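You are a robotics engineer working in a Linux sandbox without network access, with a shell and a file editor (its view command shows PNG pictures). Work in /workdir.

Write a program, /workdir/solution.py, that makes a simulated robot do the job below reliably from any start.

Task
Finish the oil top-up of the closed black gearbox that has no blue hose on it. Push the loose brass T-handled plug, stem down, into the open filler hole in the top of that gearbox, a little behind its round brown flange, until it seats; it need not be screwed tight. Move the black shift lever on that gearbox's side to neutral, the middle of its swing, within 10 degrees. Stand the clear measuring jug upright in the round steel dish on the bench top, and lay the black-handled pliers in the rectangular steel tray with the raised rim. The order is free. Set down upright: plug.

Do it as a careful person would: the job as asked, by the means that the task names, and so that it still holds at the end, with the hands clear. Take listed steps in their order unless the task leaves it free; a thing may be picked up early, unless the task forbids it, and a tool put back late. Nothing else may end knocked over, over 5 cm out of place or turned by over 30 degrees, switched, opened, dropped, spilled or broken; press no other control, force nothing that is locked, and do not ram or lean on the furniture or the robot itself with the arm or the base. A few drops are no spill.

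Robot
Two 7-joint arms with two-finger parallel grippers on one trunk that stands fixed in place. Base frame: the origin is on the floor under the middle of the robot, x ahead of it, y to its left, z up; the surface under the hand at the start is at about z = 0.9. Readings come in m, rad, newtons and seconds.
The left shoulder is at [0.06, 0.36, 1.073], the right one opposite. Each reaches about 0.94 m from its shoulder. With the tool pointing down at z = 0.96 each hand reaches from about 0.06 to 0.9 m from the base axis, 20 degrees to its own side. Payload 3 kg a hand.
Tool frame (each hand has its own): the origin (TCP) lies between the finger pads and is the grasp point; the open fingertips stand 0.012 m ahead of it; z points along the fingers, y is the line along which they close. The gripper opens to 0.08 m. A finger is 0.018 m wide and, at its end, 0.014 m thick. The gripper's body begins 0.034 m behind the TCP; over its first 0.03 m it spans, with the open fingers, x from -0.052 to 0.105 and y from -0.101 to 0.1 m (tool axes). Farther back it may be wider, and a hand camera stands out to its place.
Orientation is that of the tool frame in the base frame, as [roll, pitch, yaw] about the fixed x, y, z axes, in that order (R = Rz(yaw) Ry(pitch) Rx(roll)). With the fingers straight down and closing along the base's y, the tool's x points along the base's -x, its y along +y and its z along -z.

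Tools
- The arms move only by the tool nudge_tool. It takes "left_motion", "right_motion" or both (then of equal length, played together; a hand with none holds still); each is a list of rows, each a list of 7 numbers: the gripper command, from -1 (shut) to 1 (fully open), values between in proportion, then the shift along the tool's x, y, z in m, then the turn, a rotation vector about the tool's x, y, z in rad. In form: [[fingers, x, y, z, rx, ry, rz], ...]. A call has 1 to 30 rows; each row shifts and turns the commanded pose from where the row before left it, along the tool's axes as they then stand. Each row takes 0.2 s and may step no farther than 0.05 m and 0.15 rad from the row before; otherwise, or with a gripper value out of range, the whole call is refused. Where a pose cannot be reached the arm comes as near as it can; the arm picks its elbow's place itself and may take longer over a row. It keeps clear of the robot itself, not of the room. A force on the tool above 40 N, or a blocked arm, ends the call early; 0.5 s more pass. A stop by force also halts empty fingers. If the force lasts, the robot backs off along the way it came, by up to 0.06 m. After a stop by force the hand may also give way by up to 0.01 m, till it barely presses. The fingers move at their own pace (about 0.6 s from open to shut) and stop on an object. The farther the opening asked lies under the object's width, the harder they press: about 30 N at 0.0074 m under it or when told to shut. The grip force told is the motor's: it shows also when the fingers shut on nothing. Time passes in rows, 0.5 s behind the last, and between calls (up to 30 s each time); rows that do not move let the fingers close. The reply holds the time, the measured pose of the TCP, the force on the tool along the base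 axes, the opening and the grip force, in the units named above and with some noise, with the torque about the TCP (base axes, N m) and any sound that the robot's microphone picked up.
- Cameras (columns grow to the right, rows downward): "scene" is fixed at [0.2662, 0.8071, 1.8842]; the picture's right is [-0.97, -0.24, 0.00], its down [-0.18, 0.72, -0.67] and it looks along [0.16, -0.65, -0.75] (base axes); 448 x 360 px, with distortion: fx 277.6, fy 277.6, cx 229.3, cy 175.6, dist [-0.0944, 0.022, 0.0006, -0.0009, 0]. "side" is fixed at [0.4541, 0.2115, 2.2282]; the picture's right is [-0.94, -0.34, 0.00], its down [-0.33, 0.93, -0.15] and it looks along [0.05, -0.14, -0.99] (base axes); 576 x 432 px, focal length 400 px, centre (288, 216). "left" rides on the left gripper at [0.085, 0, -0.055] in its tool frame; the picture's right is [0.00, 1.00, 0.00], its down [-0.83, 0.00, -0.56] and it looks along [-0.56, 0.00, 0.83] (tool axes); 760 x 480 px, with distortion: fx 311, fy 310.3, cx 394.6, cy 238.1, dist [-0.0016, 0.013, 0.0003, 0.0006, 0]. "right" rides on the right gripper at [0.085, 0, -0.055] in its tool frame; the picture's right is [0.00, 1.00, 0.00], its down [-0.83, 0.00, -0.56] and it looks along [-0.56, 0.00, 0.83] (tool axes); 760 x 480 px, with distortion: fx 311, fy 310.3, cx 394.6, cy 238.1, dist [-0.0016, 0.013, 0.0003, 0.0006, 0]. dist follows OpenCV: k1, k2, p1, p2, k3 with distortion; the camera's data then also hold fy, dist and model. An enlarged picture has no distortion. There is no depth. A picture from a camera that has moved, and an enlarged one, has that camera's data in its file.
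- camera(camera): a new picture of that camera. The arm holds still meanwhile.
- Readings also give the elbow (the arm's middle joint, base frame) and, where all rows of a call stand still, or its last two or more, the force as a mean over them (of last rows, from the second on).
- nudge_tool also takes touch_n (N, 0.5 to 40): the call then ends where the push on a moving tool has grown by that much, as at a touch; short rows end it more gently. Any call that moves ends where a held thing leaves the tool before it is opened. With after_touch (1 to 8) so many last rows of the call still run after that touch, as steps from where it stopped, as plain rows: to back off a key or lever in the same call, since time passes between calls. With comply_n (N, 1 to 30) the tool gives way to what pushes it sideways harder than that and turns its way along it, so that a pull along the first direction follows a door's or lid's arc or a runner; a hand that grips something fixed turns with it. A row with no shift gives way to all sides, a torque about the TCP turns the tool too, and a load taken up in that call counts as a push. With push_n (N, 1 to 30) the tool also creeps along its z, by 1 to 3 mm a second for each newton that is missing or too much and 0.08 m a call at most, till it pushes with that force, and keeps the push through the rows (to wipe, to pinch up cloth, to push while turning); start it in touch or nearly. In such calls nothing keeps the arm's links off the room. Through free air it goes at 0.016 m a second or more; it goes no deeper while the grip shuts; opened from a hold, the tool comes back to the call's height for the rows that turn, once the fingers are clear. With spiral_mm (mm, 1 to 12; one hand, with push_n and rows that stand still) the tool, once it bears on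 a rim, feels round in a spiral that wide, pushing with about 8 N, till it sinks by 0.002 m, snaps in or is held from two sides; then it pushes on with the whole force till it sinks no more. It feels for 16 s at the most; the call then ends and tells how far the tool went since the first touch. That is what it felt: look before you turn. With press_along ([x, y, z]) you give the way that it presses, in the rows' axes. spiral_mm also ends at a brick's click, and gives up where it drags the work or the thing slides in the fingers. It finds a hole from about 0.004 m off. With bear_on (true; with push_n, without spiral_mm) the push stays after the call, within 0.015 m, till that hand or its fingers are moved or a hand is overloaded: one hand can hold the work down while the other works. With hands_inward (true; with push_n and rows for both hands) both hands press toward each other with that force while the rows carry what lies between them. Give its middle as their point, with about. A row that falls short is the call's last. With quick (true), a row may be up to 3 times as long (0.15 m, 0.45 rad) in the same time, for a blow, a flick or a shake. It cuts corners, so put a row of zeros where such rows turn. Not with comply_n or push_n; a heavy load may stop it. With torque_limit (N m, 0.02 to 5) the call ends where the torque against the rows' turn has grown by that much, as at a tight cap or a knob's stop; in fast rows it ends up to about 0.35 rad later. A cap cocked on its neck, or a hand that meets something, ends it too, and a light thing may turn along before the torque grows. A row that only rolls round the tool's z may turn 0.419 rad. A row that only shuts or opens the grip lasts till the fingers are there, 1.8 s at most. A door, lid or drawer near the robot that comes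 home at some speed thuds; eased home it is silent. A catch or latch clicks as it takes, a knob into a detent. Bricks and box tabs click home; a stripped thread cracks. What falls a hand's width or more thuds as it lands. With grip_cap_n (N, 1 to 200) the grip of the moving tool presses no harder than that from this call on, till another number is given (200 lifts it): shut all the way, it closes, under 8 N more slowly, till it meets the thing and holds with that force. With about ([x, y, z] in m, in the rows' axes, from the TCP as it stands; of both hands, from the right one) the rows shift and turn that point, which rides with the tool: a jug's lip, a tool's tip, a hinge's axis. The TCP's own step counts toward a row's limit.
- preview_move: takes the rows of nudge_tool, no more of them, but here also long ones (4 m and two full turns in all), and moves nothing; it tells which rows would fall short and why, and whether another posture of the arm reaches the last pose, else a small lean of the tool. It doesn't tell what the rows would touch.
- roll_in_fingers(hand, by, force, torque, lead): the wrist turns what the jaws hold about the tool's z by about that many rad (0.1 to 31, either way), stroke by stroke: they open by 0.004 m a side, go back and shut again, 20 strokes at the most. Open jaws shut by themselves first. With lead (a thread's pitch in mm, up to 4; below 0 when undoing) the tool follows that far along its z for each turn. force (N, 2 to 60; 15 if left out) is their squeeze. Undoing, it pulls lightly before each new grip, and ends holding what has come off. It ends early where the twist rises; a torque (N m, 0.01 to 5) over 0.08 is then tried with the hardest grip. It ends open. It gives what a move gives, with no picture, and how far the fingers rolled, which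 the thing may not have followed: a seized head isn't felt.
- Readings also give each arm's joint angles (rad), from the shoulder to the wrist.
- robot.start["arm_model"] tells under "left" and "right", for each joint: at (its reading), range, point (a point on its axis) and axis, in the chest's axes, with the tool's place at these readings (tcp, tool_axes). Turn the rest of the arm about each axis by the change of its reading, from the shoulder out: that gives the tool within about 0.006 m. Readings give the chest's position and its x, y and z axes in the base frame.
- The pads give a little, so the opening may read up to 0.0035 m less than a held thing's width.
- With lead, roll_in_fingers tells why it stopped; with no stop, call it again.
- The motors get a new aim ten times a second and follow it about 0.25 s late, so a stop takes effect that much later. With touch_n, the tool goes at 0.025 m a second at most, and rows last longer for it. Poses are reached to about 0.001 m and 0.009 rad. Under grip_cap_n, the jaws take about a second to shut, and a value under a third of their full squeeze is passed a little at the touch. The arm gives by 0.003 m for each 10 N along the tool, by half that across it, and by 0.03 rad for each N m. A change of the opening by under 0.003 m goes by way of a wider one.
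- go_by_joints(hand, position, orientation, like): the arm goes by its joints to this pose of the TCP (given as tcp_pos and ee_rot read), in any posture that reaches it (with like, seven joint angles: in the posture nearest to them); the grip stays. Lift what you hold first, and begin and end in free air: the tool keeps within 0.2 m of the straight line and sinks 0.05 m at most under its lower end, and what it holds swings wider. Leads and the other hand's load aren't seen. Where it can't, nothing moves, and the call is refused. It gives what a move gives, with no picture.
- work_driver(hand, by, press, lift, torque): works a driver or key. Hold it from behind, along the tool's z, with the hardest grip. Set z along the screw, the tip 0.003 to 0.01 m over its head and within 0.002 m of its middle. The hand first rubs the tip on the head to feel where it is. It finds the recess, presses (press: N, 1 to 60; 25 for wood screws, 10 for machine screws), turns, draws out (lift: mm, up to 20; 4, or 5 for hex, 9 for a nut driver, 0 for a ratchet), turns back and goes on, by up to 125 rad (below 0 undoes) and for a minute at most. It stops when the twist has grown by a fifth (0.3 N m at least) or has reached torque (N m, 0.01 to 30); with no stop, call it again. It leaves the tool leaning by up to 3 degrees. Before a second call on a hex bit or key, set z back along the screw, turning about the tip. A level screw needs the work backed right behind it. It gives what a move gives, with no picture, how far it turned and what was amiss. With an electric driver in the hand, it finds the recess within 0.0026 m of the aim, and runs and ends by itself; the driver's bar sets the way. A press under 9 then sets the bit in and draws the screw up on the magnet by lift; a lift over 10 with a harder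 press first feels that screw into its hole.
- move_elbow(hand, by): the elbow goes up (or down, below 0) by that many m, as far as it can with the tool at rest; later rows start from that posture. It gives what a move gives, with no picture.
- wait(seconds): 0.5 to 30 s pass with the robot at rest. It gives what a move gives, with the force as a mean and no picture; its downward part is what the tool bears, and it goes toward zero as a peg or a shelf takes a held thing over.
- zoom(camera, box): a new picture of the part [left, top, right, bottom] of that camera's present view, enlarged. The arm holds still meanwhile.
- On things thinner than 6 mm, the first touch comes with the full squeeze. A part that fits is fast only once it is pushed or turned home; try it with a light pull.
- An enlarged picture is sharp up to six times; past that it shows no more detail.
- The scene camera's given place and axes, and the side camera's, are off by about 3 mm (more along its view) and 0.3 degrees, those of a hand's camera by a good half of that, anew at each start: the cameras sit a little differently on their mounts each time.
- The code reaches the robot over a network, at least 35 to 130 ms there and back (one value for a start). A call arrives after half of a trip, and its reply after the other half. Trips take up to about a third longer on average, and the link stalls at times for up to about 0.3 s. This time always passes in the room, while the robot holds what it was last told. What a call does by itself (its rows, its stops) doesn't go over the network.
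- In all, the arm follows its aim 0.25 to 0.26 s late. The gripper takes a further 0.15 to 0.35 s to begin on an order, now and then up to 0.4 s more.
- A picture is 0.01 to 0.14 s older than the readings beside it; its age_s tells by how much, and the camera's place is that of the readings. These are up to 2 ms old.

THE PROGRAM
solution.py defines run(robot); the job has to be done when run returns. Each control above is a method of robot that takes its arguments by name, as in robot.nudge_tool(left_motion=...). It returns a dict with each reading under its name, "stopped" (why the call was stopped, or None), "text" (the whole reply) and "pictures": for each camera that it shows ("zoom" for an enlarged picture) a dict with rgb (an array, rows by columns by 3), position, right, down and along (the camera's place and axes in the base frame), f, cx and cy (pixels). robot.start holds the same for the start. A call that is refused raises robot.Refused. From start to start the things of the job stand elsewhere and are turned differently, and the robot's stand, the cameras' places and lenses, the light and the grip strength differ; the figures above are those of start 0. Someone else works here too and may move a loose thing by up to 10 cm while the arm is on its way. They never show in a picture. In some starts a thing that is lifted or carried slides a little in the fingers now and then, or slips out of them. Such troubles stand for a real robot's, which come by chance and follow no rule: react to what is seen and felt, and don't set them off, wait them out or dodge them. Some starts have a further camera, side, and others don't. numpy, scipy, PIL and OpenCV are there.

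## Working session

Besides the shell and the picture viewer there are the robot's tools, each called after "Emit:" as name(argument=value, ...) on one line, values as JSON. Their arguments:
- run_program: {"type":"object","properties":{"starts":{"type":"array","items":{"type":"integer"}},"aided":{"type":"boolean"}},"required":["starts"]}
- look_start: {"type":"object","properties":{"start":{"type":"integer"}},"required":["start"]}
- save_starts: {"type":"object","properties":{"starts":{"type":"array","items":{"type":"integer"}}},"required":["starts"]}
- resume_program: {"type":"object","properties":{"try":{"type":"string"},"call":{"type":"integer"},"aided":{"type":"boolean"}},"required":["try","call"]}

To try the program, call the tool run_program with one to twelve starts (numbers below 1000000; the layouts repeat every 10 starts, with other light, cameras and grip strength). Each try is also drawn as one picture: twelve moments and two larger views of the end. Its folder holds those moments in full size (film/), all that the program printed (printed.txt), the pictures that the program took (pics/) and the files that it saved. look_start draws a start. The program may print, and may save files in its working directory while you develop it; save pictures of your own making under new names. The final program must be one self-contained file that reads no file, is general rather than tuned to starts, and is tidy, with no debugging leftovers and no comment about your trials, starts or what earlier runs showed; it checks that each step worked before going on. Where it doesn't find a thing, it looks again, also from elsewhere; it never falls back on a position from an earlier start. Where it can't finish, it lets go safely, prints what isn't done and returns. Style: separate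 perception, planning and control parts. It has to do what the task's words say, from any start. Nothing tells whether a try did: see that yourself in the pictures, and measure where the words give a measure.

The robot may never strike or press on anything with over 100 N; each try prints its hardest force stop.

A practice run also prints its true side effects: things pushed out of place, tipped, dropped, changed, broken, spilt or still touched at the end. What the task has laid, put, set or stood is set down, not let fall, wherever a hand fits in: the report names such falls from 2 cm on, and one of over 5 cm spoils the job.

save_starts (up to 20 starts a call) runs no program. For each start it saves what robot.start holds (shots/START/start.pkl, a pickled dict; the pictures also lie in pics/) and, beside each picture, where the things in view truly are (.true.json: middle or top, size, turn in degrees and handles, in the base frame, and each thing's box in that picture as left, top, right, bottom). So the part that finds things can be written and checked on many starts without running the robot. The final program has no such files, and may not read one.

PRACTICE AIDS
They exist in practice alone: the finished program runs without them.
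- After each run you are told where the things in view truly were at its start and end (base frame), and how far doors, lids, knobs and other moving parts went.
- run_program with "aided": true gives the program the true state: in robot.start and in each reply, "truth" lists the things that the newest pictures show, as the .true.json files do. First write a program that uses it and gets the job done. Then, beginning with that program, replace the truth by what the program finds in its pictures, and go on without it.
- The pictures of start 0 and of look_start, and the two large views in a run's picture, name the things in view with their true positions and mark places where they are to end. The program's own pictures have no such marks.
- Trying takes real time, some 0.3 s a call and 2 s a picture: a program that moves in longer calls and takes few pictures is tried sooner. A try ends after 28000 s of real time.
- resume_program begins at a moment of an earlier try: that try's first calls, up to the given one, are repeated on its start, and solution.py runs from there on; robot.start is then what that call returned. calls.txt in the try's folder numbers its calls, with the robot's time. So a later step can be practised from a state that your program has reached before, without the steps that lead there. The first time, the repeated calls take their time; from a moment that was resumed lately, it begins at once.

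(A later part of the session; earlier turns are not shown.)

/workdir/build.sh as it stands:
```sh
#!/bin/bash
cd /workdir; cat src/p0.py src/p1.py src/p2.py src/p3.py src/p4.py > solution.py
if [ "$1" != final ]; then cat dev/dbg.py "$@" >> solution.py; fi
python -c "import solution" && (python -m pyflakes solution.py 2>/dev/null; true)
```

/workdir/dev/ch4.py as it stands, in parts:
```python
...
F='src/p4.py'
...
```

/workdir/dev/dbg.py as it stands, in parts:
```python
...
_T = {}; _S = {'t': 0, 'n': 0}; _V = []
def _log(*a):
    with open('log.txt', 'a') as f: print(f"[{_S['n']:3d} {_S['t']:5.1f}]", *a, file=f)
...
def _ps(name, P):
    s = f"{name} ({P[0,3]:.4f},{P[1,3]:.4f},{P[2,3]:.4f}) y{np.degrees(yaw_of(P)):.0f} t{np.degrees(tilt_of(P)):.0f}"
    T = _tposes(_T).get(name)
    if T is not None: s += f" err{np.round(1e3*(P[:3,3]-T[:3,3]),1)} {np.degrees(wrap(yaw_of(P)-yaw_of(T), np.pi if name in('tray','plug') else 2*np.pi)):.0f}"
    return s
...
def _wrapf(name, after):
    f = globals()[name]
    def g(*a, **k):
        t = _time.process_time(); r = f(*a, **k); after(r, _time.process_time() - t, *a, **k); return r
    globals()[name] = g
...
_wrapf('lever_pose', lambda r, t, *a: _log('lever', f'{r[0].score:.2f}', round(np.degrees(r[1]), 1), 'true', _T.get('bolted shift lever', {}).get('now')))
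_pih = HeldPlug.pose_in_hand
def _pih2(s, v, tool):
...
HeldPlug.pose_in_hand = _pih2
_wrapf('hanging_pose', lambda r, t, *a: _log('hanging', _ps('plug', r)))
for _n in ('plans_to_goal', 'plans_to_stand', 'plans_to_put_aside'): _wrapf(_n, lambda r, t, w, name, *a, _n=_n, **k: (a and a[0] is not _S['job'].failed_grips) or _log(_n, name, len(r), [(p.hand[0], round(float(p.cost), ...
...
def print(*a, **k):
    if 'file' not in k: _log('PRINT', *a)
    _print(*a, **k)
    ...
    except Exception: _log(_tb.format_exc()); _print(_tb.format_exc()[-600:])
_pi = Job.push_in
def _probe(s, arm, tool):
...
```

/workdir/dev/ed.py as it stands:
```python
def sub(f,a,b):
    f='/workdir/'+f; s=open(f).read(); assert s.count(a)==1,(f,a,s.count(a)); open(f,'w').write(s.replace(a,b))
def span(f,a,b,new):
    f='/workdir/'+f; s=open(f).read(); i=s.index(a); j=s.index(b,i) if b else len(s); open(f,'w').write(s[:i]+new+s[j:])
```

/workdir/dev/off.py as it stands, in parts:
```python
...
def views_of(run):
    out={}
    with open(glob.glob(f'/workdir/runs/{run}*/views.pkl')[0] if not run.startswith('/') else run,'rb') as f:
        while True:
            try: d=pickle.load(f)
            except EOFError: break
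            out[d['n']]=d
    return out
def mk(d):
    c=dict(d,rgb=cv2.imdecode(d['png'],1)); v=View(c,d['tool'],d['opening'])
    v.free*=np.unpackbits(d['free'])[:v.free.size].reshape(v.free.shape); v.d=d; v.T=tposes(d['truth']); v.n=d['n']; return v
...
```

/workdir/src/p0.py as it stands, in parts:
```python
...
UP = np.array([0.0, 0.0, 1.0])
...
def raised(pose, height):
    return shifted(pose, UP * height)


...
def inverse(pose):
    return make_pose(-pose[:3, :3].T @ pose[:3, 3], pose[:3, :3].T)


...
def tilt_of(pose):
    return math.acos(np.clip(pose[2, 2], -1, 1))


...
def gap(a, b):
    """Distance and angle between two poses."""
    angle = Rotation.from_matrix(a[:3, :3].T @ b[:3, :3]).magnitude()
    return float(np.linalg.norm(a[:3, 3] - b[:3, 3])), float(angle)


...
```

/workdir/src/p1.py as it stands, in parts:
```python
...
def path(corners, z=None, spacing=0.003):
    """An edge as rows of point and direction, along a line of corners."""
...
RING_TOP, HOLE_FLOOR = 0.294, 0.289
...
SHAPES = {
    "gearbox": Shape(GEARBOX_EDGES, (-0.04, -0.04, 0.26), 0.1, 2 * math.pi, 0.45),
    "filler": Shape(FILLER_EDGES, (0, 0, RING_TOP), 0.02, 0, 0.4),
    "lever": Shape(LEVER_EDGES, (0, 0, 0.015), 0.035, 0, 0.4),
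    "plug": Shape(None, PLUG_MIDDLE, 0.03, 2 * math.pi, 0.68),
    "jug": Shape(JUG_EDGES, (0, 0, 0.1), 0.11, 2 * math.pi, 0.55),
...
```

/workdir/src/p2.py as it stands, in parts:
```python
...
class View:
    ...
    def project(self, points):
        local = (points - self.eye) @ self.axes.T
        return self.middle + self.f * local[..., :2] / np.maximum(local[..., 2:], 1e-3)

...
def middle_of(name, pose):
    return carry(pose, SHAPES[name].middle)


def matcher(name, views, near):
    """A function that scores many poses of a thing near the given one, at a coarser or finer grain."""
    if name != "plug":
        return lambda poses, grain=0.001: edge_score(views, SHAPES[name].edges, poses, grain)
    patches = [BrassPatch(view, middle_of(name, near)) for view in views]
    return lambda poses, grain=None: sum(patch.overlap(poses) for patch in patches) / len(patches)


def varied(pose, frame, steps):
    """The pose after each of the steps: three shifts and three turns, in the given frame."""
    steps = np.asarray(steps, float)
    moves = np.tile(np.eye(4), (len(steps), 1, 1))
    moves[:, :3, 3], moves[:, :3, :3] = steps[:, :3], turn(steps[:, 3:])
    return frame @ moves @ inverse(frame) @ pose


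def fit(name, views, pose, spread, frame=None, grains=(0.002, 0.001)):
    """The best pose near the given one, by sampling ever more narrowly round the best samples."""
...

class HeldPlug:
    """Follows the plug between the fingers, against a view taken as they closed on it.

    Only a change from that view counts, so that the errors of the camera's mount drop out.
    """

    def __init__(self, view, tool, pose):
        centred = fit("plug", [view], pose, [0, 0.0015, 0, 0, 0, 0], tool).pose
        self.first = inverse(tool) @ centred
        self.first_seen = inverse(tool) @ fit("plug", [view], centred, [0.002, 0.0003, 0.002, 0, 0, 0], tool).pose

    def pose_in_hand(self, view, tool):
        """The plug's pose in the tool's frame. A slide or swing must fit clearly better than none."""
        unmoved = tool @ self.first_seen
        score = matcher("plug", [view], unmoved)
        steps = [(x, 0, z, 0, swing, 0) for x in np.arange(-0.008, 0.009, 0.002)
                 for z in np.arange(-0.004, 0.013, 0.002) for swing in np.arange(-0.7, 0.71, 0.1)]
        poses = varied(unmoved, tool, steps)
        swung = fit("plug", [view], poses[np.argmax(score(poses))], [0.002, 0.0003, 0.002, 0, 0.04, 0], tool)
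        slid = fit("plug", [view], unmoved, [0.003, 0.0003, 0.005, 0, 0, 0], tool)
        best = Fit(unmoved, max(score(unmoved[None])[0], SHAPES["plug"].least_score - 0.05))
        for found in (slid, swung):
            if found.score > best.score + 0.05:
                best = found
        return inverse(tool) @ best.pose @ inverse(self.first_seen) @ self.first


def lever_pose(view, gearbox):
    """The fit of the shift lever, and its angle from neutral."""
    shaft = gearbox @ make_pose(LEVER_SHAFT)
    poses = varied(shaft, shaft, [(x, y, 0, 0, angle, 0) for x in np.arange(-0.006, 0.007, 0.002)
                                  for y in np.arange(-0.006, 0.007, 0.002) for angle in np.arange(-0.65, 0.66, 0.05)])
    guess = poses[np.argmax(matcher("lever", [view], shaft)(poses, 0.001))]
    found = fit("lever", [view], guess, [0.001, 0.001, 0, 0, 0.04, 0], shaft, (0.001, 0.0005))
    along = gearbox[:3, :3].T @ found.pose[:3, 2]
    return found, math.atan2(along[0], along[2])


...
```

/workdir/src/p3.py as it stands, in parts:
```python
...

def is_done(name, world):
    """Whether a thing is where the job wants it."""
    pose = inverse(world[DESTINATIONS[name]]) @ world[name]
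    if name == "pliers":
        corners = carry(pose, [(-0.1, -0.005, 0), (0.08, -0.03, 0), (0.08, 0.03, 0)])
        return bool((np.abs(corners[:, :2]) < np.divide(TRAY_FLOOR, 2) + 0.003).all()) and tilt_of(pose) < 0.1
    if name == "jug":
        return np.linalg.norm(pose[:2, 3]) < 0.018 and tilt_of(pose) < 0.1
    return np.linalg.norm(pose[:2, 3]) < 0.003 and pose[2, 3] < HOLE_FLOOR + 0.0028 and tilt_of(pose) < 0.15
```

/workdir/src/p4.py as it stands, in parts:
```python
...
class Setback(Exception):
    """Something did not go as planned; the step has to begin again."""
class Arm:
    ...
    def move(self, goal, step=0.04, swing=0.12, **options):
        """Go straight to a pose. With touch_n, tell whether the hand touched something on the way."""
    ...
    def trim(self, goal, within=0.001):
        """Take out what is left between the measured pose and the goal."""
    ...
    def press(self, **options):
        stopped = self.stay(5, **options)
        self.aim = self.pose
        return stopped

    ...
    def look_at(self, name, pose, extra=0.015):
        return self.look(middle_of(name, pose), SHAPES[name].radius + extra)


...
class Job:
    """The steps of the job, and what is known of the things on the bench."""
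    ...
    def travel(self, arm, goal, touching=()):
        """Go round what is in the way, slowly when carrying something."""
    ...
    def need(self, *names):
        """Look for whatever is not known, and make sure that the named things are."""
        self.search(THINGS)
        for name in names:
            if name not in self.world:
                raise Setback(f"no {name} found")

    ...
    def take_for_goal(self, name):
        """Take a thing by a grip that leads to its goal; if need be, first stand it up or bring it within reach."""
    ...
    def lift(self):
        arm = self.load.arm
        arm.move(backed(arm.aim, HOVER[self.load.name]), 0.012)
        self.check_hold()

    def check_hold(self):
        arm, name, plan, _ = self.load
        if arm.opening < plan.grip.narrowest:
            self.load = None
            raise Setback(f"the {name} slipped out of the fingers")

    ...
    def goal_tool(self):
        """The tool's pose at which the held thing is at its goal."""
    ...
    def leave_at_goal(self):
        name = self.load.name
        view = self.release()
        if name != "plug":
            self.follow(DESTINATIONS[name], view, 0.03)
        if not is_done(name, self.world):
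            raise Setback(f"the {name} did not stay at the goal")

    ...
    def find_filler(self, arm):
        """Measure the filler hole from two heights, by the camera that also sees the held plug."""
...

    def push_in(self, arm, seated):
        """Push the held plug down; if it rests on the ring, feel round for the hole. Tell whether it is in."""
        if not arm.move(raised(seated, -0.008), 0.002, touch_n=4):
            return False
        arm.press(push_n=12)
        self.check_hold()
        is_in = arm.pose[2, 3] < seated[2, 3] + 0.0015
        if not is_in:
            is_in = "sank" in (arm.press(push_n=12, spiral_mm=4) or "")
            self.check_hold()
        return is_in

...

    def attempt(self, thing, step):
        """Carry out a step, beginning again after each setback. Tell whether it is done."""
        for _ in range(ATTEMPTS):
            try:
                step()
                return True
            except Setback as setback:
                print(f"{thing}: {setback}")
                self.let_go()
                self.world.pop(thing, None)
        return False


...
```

View /workdir/v/a.png

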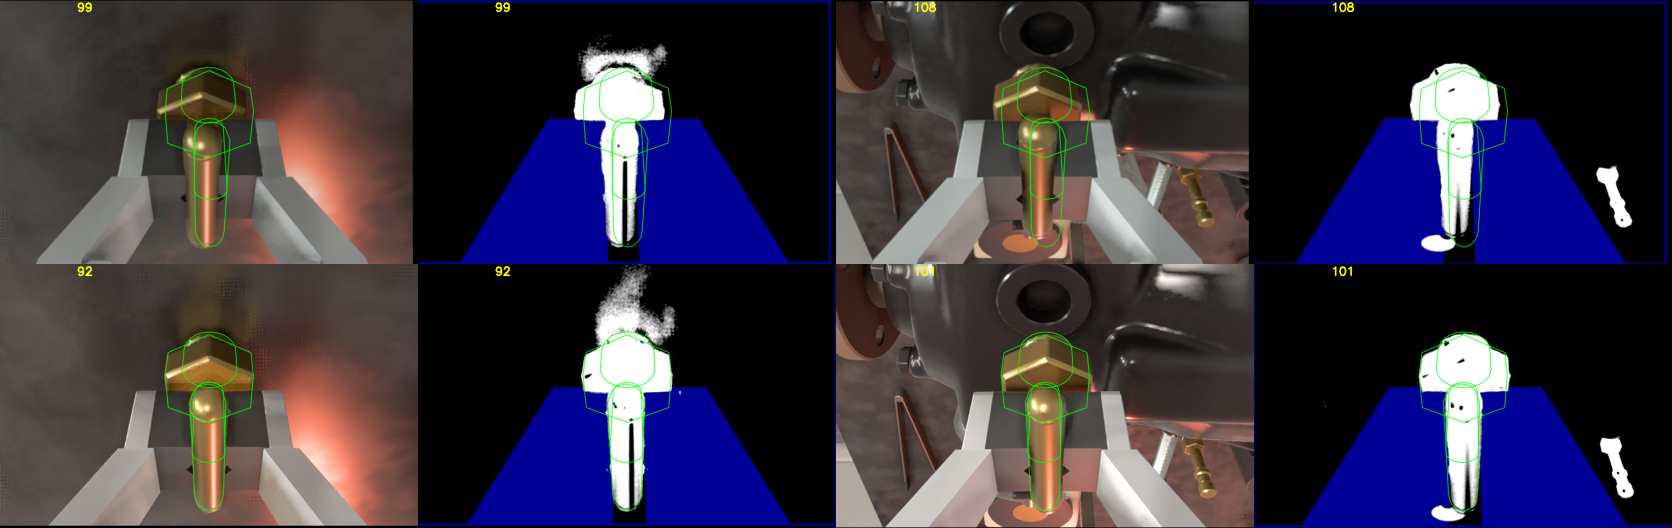

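```bash
cd /workdir/dev; ls ../runs | tr '\n' ' '; cat > w6.py <<'E'
from off import *
import os
for r in sorted(os.listdir('/workdir/runs')):
    if not os.path.exists(f'/workdir/runs/{r}/views.pkl') or int(r[:3])<8: continue
    try: V=views_of(f'/workdir/runs/{r}/views.pkl')
    except Exception as e: print(r,e); continue
    for n,d in V.items():
        if d.get('held') is None or d['tool'][2,3]<1.2 or not 0.005<d['opening']<0.012: continue
        P=d['tool']@d['held']
        if tilt_of(P)>0.4 or abs(np.linalg.norm(d['held'][:3,3])-0.03)>0.01: continue
        v=mk(d); c=v.project(middle_of('plug',P))
        if np.linalg.norm(c-[380,240])>40 or 'plug' not in v.T: continue
        tool=d['tool']; T=inverse(tool)@v.T['plug']
        cen=fit('plug',[v],P,[0,0.0015,0,0,0,0],tool)
        slid=fit('plug',[v],cen.pose,[0.003,0.0003,0.005,0,0,0],tool)
        score=matcher('plug',[v],cen.pose)
        steps=[(x,0,z,0,s,0) for x in np.arange(-0.008,0.009,0.002) for z in np.arange(-0.004,0.013,0.002) for s in np.arange(-0.7,0.71,0.1)]
        poses=varied(cen.pose,tool,steps)
        sw=fit('plug',[v],poses[np.argmax(score(poses))],[0.002,0.0003,0.002,0,0.04,0],tool)
        e=lambda F: np.round(1e3*((inverse(tool)@F.pose)[:3,3]-T[:3,3]),1)
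        print(r,n,f'cen {cen.score:.2f}',e(cen),f'slid {slid.score:.2f}',e(slid),f'sw {sw.score:.2f}',e(sw),int(np.degrees(gap(sw.pose,cen.pose)[1])),'tilt',d['truth']['oil filler plug'].get('tilt'),flush=True)
    del V
E
python w6.py
```

```text
002_start0 003_start0 004_start0 005_start0 006_start0 008_start1 009_start1 009_start2 009_start3 009_start4 009_start5 009_start6 010_start1 011_start1 012_start13 013_start13 014_start14 014_start15 014_start23 015_start20 015_start21 015_start22 015_start25 015_start26 015_start27 015_start28 015_start29 016_start21 017_start30 017_start32 017_start34 017_start38 018_start20 018_start21 018_start28 018_start30 018_start34 018_start37 012_start13 141 cen 0.95 [-3.2 -0.2  2.3] slid 0.95 [-2.9 -0.2  2.2] sw 0.95 [-1.9 -0.1  1.6] 2 tilt 2
014_start14 101 cen 0.85 [ 2.   0.3 -0.6] slid 0.88 [ 0.2  0.4 -0.5] sw 0.89 [ 1.6  0.3 -1.1] 4 tilt 0
014_start14 112 cen 0.87 [-1.2  0.4 -0.3] slid 0.88 [-0.3  0.5 -0.6] sw 0.89 [ 0.8  0.4 -1.1] 4 tilt 0
014_start15 190 cen 0.89 [-1.7 -2.6  0.2] slid 0.89 [-1.9 -2.5  0.3] sw 0.89 [-0.8 -2.5 -0.4] 2 tilt 0
014_start23 95 cen 0.93 [ 1.   0.2 -0.7] slid 0.97 [-0.5 -0.  -0.6] sw 0.97 [ 0.5  0.  -1.1] 3 tilt 0
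014_start23 108 cen 0.95 [ 0.   0.3 -0.5] slid 0.96 [-0.   0.4 -0.3] sw 0.96 [ 0.5  0.4 -0.6] 1 tilt 0
015_start20 101 cen 0.92 [-1.5  0.9  0.5] slid 0.94 [-2.5  0.9  0.2] sw 0.94 [-1.2  0.9 -0.6] 3 tilt 0
015_start21 241 cen 0.85 [ 2.3 -2.1 -0.5] slid 0.87 [ 0.7 -2.   0.2] sw 0.86 [-2.3 -2.1 -1.9] 21 tilt 0
015_start22 109 cen 0.86 [-1.1 -2.1  0.3] slid 0.89 [-3.5 -2.   1.5] sw 0.89 [-2.5 -2.   1.3] 4 tilt 0
015_start25 92 cen 0.90 [-1.4  0.3  0.2] slid 0.90 [-2.   0.3  0.3] sw 0.90 [-1.5  0.3 -0. ] 2 tilt 0
015_start26 103 cen 0.83 [-0.3 -1.1  0.4] slid 0.86 [-5.  -0.7  6.1] sw 0.85 [-8.8 -0.8  4.8] 23 tilt 0
015_start27 88 cen 0.92 [-1.4 -2.1  0.6] slid 0.95 [-3.8 -2.1  1.9] sw 0.95 [-3.  -1.9  1.4] 2 tilt 1
015_start29 93 cen 0.85 [ 0.5 -2.5  0.8] slid 0.87 [-1.3 -2.5  1.2] sw 0.88 [-0.1 -2.6  0.5] 3 tilt 0
017_start30 149 cen 0.81 [ 2.6  1.6 -3.2] slid 0.89 [-3.1  1.4  4.2] sw 0.89 [-1.1  1.4  3.4] 8 tilt 1
017_start30 157 cen 0.83 [ 3.1  1.2 -3.4] slid 0.88 [-2.8  1.   3.5] sw 0.89 [-1.4  1.1  2.9] 5 tilt 1
017_start30 171 cen 0.78 [ 2.7  1.  -0.8] slid 0.84 [-5.3  0.9  5.4] sw 0.87 [0.6 0.7 2.5] 16 tilt 1
017_start30 187 cen 0.60 [  3.1   1.2 -11. ] slid 0.91 [ -1.    1.6 -17.6] sw 0.95 [-19.2   1.1  -5. ] 35 tilt 37
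018_start20 102 cen 0.92 [-2.   0.2  0.2] slid 0.93 [-2.9  0.4  0.2] sw 0.94 [-1.1  0.4 -0.9] 5 tilt 0
018_start21 99 cen 0.85 [ 1.7 -1.7  0.1] slid 0.87 [-0.2 -1.8  0.8] sw 0.88 [ 1.1 -1.7 -0. ] 2 tilt 1
018_start28 108 cen 0.87 [ 0.  -1.6 -2.4] slid 0.90 [-2.  -1.3  1.3] sw 0.90 [-1.1 -1.4  1. ] 3 tilt 0
018_start28 136 cen 0.91 [ 0.3 -1.4  0.8] slid 0.93 [-1.7 -1.4  2.1] sw 0.93 [ 0.1 -1.3  1.4] 5 tilt 0
018_start28 144 cen 0.89 [-0.3 -1.6  0.4] slid 0.89 [-1.4 -1.5  1.3] sw 0.90 [ 0.  -1.5  0.5] 4 tilt 0
018_start30 96 cen 0.92 [-0.1 -0.3  0.1] slid 0.94 [-1.7 -0.3  0.8] sw 0.95 [ 0.1 -0.4 -0.2] 5 tilt 1
018_start34 101 cen 0.88 [-1.4 -0.4  0.3] slid 0.90 [-3.2 -0.4  1.1] sw 0.90 [-1.9 -0.4  0.7] 4 tilt 0
018_start34 130 cen 0.90 [-1.8 -0.3  1.7] slid 0.91 [-3.5 -0.3  3. ] sw 0.92 [-1.6 -0.3  1.8] 4 tilt 0
018_start34 138 cen 0.87 [-2.3 -0.4  1. ] slid 0.88 [-3.7 -0.4  1.9] sw 0.89 [-2.2 -0.3  1. ] 3 tilt 0
018_start37 96 cen 0.90 [ 0.9 -0.2  0.3] slid 0.95 [-1.4 -0.1  0.8] sw 0.95 [-0.5 -0.   0. ] 1 tilt 0
```

```bash
cd /workdir; tail -32 runs/018_start20/log.txt | cut -c1-220; tail -22 runs/018_start20/calls.txt | cut -c1-160; ls runs/018_start20; cat runs/018_start20/printed.txt | head
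```

```text
[102 115.4] held same plug (0.6186,0.0460,1.2198) y90 t0 err[ 0.6 -2.  -0.2] -1 [-0.   0.9 29.9] seen [-0.   0.7 28.9] -> [-0.   0.9 29.9] score0 [0.93] true tilt 0
[104 116.6]    mv l 1  [0.6167 0.0466 1.2444] w 0.0073 j7 -1.115  
[105 117.8]    mv l 3 {'touch_n': 4} [0.6165 0.0464 1.2309] w 0.0073 j7 -1.114  
[106 118.5]    mv l 1  [0.6162 0.0453 1.2278] w 0.0073 j7 -1.112  
[107 120.1]    mv l 9 {'touch_n': 4} [0.6153 0.0451 1.2233] w 0.0073 j7 -1.121 STOP touch 
[108 121.6]    mv l 5 {'push_n': 12} [0.6153 0.0452 1.2232] w 0.0073 j7 -1.119  
[109 128.0]    mv l 5 {'push_n': 12, 'spiral_mm': 4} [0.6166 0.0448 1.2189] w 0.0073 j7 -1.119 STOP stopped in row 5 (left hand): it sank and bears again, or is held from two sides; the commanded pose is now th 
[109 128.0] CAL True left [-0.5  0.5 -0. ]
[110 129.1]    mv l 1 {'grip_cap_n': 200} [0.6166 0.0448 1.2189] w 0.0364 j7 -1.119  
[111 130.3]    mv l 3  [0.6171 0.0449 1.2527] w 0.0364 j7 -1.122  
[112 131.0]    mv l 1  [0.616  0.0452 1.288 ] w 0.0364 j7 -1.124  
[113 131.0] sight 1 [0.94, 0.68, 0.68, 0.62] plug (0.6170,0.0447,1.1886) y92 t0 err[-0.  -1.3 -0.4] 2 0.2s
[113 131.0]   fit [113] 0.93 plug (0.6172,0.0450,1.1890) y91 t0 err[ 0.2 -1.   0. ] 1
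[113 131.0]   fit [113] 0.94 plug (0.6170,0.0448,1.1886) y92 t0 err[ 0.  -1.2 -0.4] 2
[113 131.0]   fit [113] 0.94 plug (0.6166,0.0443,1.1868) y90 t3 err[-0.4 -1.7 -2.2] 0
[114 135.5]    mv l 13  [0.3098 0.2692 1.3701] w 0.0364 j7 0.548  
[115 137.6]    mv l 1 {'grip_cap_n': 200} [0.3099 0.2701 1.3705] w 0.0795 j7 0.546  
[116 138.7]    mv r 1 {'grip_cap_n': 200} [ 0.3126 -0.2687  1.3719] w 0.08 j7 0.314  
[119 138.7] sight 1 [0.68, 0.38, 0.29, 0.28, 0.27] dish (0.6066,-0.3693,0.9000) y0 t0 err[-4.4 -1.3  0. ] 0 0.2s
[119 138.7]   fit [119] 0.68 dish (0.6066,-0.3693,0.9000) y0 t0 err[-4.4 -1.3  0. ] 0
[119 138.7]   fit [119] 0.68 dish (0.6066,-0.3693,0.9000) y0 t0 err[-4.4 -1.3  0. ] 0
[120 138.7] sight 1 [0.62, 0.55, 0.29, 0.28, 0.26] jug (0.6138,-0.3675,0.9140) y-137 t0 err[-1.9 -1.2  0. ] 1 0.6s
[120 138.7]   fit [120] 0.64 jug (0.6129,-0.3670,0.9154) y-136 t0 err[-2.9 -0.7  1.4] 2
[120 138.7]   fit [120] 0.64 jug (0.6129,-0.3670,0.9154) y-137 t0 err[-2.8 -0.7  1.4] 1
[120 138.7]   fit [120] 0.70 jug (0.6098,-0.3672,0.9159) y-136 t2 err[-6.  -0.9  1.9] 2
[123 138.7] sight 1 [0.94, 0.43, 0.42, 0.36, 0.32] tray (0.3986,0.4145,0.9000) y95 t0 err[-1.4 -1.5  0. ] 1 0.3s
[123 138.7]   fit [123] 0.94 tray (0.3986,0.4145,0.9000) y95 t0 err[-1.4 -1.5 -0. ] 1
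[123 138.7]   fit [123] 0.94 tray (0.3986,0.4145,0.9000) y95 t0 err[-1.4 -1.5 -0. ] 1
[124 138.7] sight 1 [0.83, 0.38, 0.36, 0.34, 0.31] pliers (0.4015,0.4294,0.9000) y95 t0 err[-0.5  0.2 -4. ] 0 0.4s
[124 138.7]   fit [124] 0.85 pliers (0.4003,0.4284,0.9040) y95 t0 err[-1.7 -0.8 -0. ] 1
[124 138.7]   fit [124] 0.85 pliers (0.4003,0.4284,0.9040) y95 t0 err[-1.7 -0.9 -0. ] 1
[124 138.7]   fit [124] 0.89 pliers (0.4017,0.4298,0.9012) y95 t5 err[-0.3  0.5 -2.8] 1
103 115.9 s preview_move
104 116.6 s nudge_tool
105 117.8 s nudge_tool
106 118.5 s nudge_tool
107 120.1 s nudge_tool
108 121.6 s nudge_tool
109 128.0 s nudge_tool
110 129.1 s nudge_tool
111 130.3 s nudge_tool
112 131.0 s nudge_tool
113 131.1 s zoom
114 135.5 s nudge_tool
115 137.6 s nudge_tool
116 138.7 s nudge_tool
117 138.8 s camera
118 138.9 s camera
119 139.0 s zoom
120 139.2 s zoom
121 140.0 s camera
122 140.1 s camera
123 140.1 s zoom
124 140.6 s zoom
calls.txt
film
film.png
log.txt
pics
printed.txt
solution.py
views.pkl
```

```bash
cd /workdir; cat > solution.py <<'E'
import numpy as np
def run(robot):
    def show(tag, r):
        tr=[(x['name'],x.get('centre'),x.get('yaw')) for x in (r.get('truth') or []) if 'plug' in x['name']]
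        print(tag, r['left_tcp_pos'], r['left_ft_force'], r['left_wrist_torque'], r['left_gripper_width'], r['stopped'] and r['stopped'][:90], [l for l in r['text'].split('\n') if 'heard' in l or 'sound' in l or 'click' in l], tr)
    Z=[-1,0,0,0,0,0,0]
    show('still', robot.nudge_tool(left_motion=[Z]*3))
    show('pull', robot.nudge_tool(left_motion=[[-1,0,0,-0.001,0,0,0]]*4, touch_n=3))
    show('still', robot.nudge_tool(left_motion=[Z]*3))
    show('push12', robot.nudge_tool(left_motion=[Z]*8, push_n=12))
    show('push28', robot.nudge_tool(left_motion=[Z]*8, push_n=28))
    show('still', robot.nudge_tool(left_motion=[Z]*3))
    show('pull', robot.nudge_tool(left_motion=[[-1,0,0,-0.001,0,0,0]]*4, touch_n=3))
    show('still', robot.nudge_tool(left_motion=[Z]*3))
    show('push12', robot.nudge_tool(left_motion=[Z]*8, push_n=12))
    show('turn', robot.nudge_tool(left_motion=[[-1,0,0,0,0,0,0.1]]*10, push_n=8, torque_limit=0.3))
    show('pull', robot.nudge_tool(left_motion=[[-1,0,0,-0.001,0,0,0]]*4, touch_n=3))
    show('still', robot.nudge_tool(left_motion=[Z]*3))
    show('push12', robot.nudge_tool(left_motion=[Z]*8, push_n=12))
    robot.nudge_tool(left_motion=[[0,0,0,0,0,0,0]])
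    show('up', robot.nudge_tool(left_motion=[[0,0,0,-0.02,0,0,0]]*4))
E
```

```text
(no output)
```

Emit:
resume_program(try="018_start20", call=109, aided=true)

```text
start 20: the program ran to its end; ended at 150 s after 15 calls; force stops 0; side effects: none; picture: runs/019_start20/film.png
truly, at the start (base frame, m): oil filler plug middle [0.44, 0.15, 0.918], turned -90.0 degrees; bolted gearbox middle [0.686, 0.03, 1.065], turned 90.0 degrees; bolted shift lever middle [0.615, -0.068, 1.171], turned to 31.9 degrees (shut -32.0, open 32.0); measuring jug middle [0.402, -0.18, 0.972], turned -129.0 degrees; parts dish top [0.611, -0.368, 0.914], turned -177.0 degrees; circlip pliers middle [0.572, 0.369, 0.905], turned -90.0 degrees; drying tray top [0.4, 0.416, 0.901], turned 94.0 degrees; bolted output coupling middle [0.52, 0.01, 1.112], turned to 0.0 degrees (shut 0.0, open 360.0)
truly, at the end (base frame, m): oil filler plug middle [0.617, 0.046, 1.207], turned -147.0 degrees; bolted gearbox middle [0.686, 0.03, 1.065], turned 90.0 degrees; bolted shift lever middle [0.611, -0.068, 1.172], turned to 0.0 degrees (shut -32.0, open 32.0); measuring jug middle [0.607, -0.377, 0.986], turned -138.0 degrees; parts dish top [0.611, -0.368, 0.914], turned -177.0 degrees; circlip pliers middle [0.417, 0.423, 0.909], turned -79.0 degrees; drying tray top [0.4, 0.416, 0.901], turned 94.0 degrees; bolted output coupling middle [0.52, 0.01, 1.112], turned to 0.0 degrees (shut 0.0, open 360.0); bolt shank middle [0.7, 0.206, 1.149], slid to 0.0 (shut 0.0, open 0.042); bolt shank middle [0.7, -0.12, 1.148], slid to 0.0 (shut 0.0, open 0.063); outer mounting bolt middle [0.7, 0.233, 1.149], turned to 0.0 degrees (shut 0.0, open 9474.0); inner mounting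 bolt middle [0.7, -0.157, 1.148], turned to 0.0 degrees (shut 0.0, open 14283.0); bolted input shaft middle [0.846, 0.01, 1.112], turned to 0.0 degrees (shut 0.0, open 360.0); clutch spring middle [0.867, 0.265, 1.142], turned -82.0 degrees; clutch spring middle [0.862, 0.297, 1.189], turned -82.0 degrees; clutch spring middle [0.867, 0.267, 1.089], turned -82.0 degrees
truly, parts that move: bolted shift lever turns from -32 (shut) to 32 (open) degrees: 31.9 at the start, 0 to 31.9 on the way, 0 at the end; bolted output coupling turns from 0 (shut) to 360 (open) degrees: 0 at the start, 0 to 0 on the way, 0 at the end; outer mounting bolt turns from 0 (shut) to 9474 (open) degrees: 0 at the start, 0 to 0 on the way, 0 at the end; inner mounting bolt turns from 0 (shut) to 14283 (open) degrees: 0 at the start, 0 to 0 on the way, 0 at the end; bolt shank slides from 0 (shut) to 63 (open) mm: 0 at the start, 0 to 0 on the way, 0 at the end; bolt shank slides from 0 (shut) to 42 (open) mm: 0 at the start, 0 to 0 on the way, 0 at the end; bolted input shaft turns from 0 (shut) to 360 (open) degrees: 0 at the start, 0 to 0 on the way, 0 at the end; spanners drawer slides from 0 (shut) to 400 (open) mm: 0 at the start, 0 to 0 on the way, 0 at the end
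still [0.6168, 0.0451, 1.219] [0.2, 0.3, -0.6] [0.05, -0.02, 0.0] 0.0073 None [] [('oil filler plug', [0.617, 0.046, 1.208], -90.0)]
pull [0.6168, 0.0451, 1.219] [1.1, 0.5, -1.3] [0.04, -0.02, 0.02] 0.0073 stopped in row 4 (left hand): the force on the tool changed by as much as was asked; the c [] [('oil filler plug', [0.617, 0.046, 1.208], -90.0)]
still [0.6168, 0.0451, 1.219] [0.2, 0.4, 0.0] [0.01, 0.03, 0.01] 0.0073 None [] [('oil filler plug', [0.617, 0.046, 1.208], -90.0)]
push12 [0.6168, 0.0451, 1.2189] [1.6, -0.5, 11.0] [0.08, 0.08, 0.01] 0.0073 None [] [('oil filler plug', [0.617, 0.046, 1.208], -90.0)]
push28 [0.6164, 0.0447, 1.2172] [4.0, -2.4, 29.4] [0.16, 0.41, 0.04] 0.0074 None [] [('oil filler plug', [0.617, 0.046, 1.207], -90.0)]
still [0.6165, 0.0447, 1.2172] [2.8, -1.5, 28.2] [0.24, 0.43, -0.03] 0.0074 None [] [('oil filler plug', [0.617, 0.046, 1.207], -90.0)]
pull [0.6165, 0.0447, 1.2173] [1.1, -0.1, 2.7] [0.05, 0.12, 0.01] 0.0073 stopped in row 1 (left hand): the force on the tool changed by as much as was asked; the c [] [('oil filler plug', [0.617, 0.046, 1.208], -90.0)]
still [0.6165, 0.0447, 1.2173] [2.1, -0.2, 4.0] [0.07, 0.17, 0.01] 0.0073 None [] [('oil filler plug', [0.617, 0.046, 1.208], -90.0)]
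push12 [0.6165, 0.0447, 1.2172] [1.2, -1.0, 12.0] [0.13, 0.21, 0.0] 0.0073 None [] [('oil filler plug', [0.617, 0.046, 1.208], -90.0)]
turn [0.6159, 0.0455, 1.2173] [-3.6, 0.6, 6.3] [0.07, 0.08, 0.0] 0.0073 None [] [('oil filler plug', [0.617, 0.046, 1.207], -147.0)]
pull [0.6159, 0.0455, 1.2173] [-3.5, 0.8, 0.8] [0.03, 0.05, -0.03] 0.0073 stopped in row 2 (left hand): the force on the tool changed by as much as was asked; the c [] [('oil filler plug', [0.617, 0.046, 1.207], -147.0)]
still [0.6159, 0.0455, 1.2173] [-3.4, 1.8, 0.9] [0.06, 0.04, -0.05] 0.0073 None [] [('oil filler plug', [0.617, 0.046, 1.207], -147.0)]
push12 [0.6159, 0.0455, 1.2173] [-6.1, 1.5, 10.3] [0.13, 0.13, -0.04] 0.0073 None [] [('oil filler plug', [0.617, 0.046, 1.207], -147.0)]
up [0.6166, 0.0458, 1.291] [-0.4, -0.9, 0.6] [-0.01, -0.03, -0.03] 0.0403 None [] [('oil filler plug', [0.617, 0.046, 1.207], -147.0)]
```

```bash
cd /workdir/dev; cat > e1.py <<'E'
from ed import *
span('src/p2.py','class HeldPlug:','def lever_pose','''def plug_in_hand(view, tool, held):
    """The held plug's pose in the tool's frame. It may have slid down; a swing must fit clearly better than none."""
    slid = fit("plug", [view], tool @ held, [0, 0.0015, 0.003, 0, 0, 0], tool)
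    poses = varied(slid.pose, tool, [(x, 0, z, 0, swing, 0) for x in np.arange(-0.008, 0.009, 0.002)
                                     for z in np.arange(-0.008, 0.009, 0.002) for swing in np.arange(-0.7, 0.71, 0.1)])
    guess = poses[np.argmax(matcher("plug", [view], slid.pose)(poses))]
    swung = fit("plug", [view], guess, [0.002, 0.0003, 0.002, 0, 0.04, 0], tool)
    best = swung if swung.score > slid.score + 0.07 else slid
    return inverse(tool) @ best.pose if best.score >= SHAPES["plug"].least_score else held


''')
span('src/p4.py','    def push_in(','    def attempt(','''    def is_fast(self, arm):
        """Try the held plug with a light pull. If it holds, press it home once more."""
        arm.press(push_n=1)
        fast = arm.move(raised(arm.aim, 0.005), 0.001, touch_n=4)
        if fast:
            arm.press(push_n=12)
            arm.press(push_n=1)
        self.check_hold()
        return fast

    def push_in(self, arm):
        """Push the held plug down into the hole; if it rests on the ring, feel round for the hole."""
        self.held = plug_in_hand(arm.look_at("plug", arm.pose @ self.held, 0.005), arm.pose, self.held)
        seated = self.goal_tool()
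        self.travel(arm, raised(seated, 0.025), ["gearbox"])
        if not arm.move(raised(seated, 0.012), 0.005, touch_n=4):
            arm.trim(raised(seated, 0.01), 0.0007)
        for feeling in ({}, {"spiral_mm": 4}):
            if arm.move(raised(seated, -0.01), 0.002, touch_n=4):
                arm.press(push_n=12, **feeling)
                if self.is_fast(arm):
                    return
        raise Setback("the plug did not go into the filler hole")

    def seat_plug(self):
        self.need("gearbox", "plug")
        arm = self.take_for_goal("plug")
        if not (is_done("plug", self.world, 0.01) and self.is_fast(arm)):
            self.lift()
            self.find_filler(arm)
            self.push_in(arm)
        self.leave_at_goal()

''')
sub('src/p3.py','''def is_done(name, world):
    """Whether a thing is where the job wants it."""''','''def is_done(name, world):
    """Whether a thing is seen where the job wants it."""''')
sub('src/p3.py','''    return np.linalg.norm(pose[:2, 3]) < 0.003 and pose[2, 3] < HOLE_FLOOR + 0.0028 and tilt_of(pose) < 0.15''','''    return np.linalg.norm(pose[:3, 3] - UP * HOLE_FLOOR) < 0.009 and tilt_of(pose) < 0.25''')
sub('src/p4.py','is_done("plug", self.world, 0.01)','is_done("plug", self.world)')
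span('dev/dbg.py','_pih = HeldPlug','_wrapf(\'hanging_pose','''_wrapf('plug_in_hand', lambda r, t, v, tool, held: _log('held', 'same' if gap(r, held)[1] < 1e-6 else 'SLID', _ps('plug', tool @ r), np.round(1e3 * held[:3, 3], 1), '->', np.round(1e3 * r[:3, 3], 1), 'true tilt', _T.get('oil filler plug', {}).get('tilt')))
''')
span('dev/dbg.py','_pi = Job.push_in',None,'''_pi = Job.is_fast
def _probe(s, arm):
    P = arm.pose @ s.held; r = _pi(s, arm); _log('CAL', r, arm.hand, _ps('plug', P), 'vs hole', np.round(1e3 * (P[:3, 3] - s.world['gearbox'][:3, 3] - UP * HOLE_FLOOR), 1)); return r
Job.is_fast = _probe
''')
E
python e1.py; cd ..; ./build.sh; cat dev/drop.py | head -3 >/dev/null
```

```text
(no output)
```

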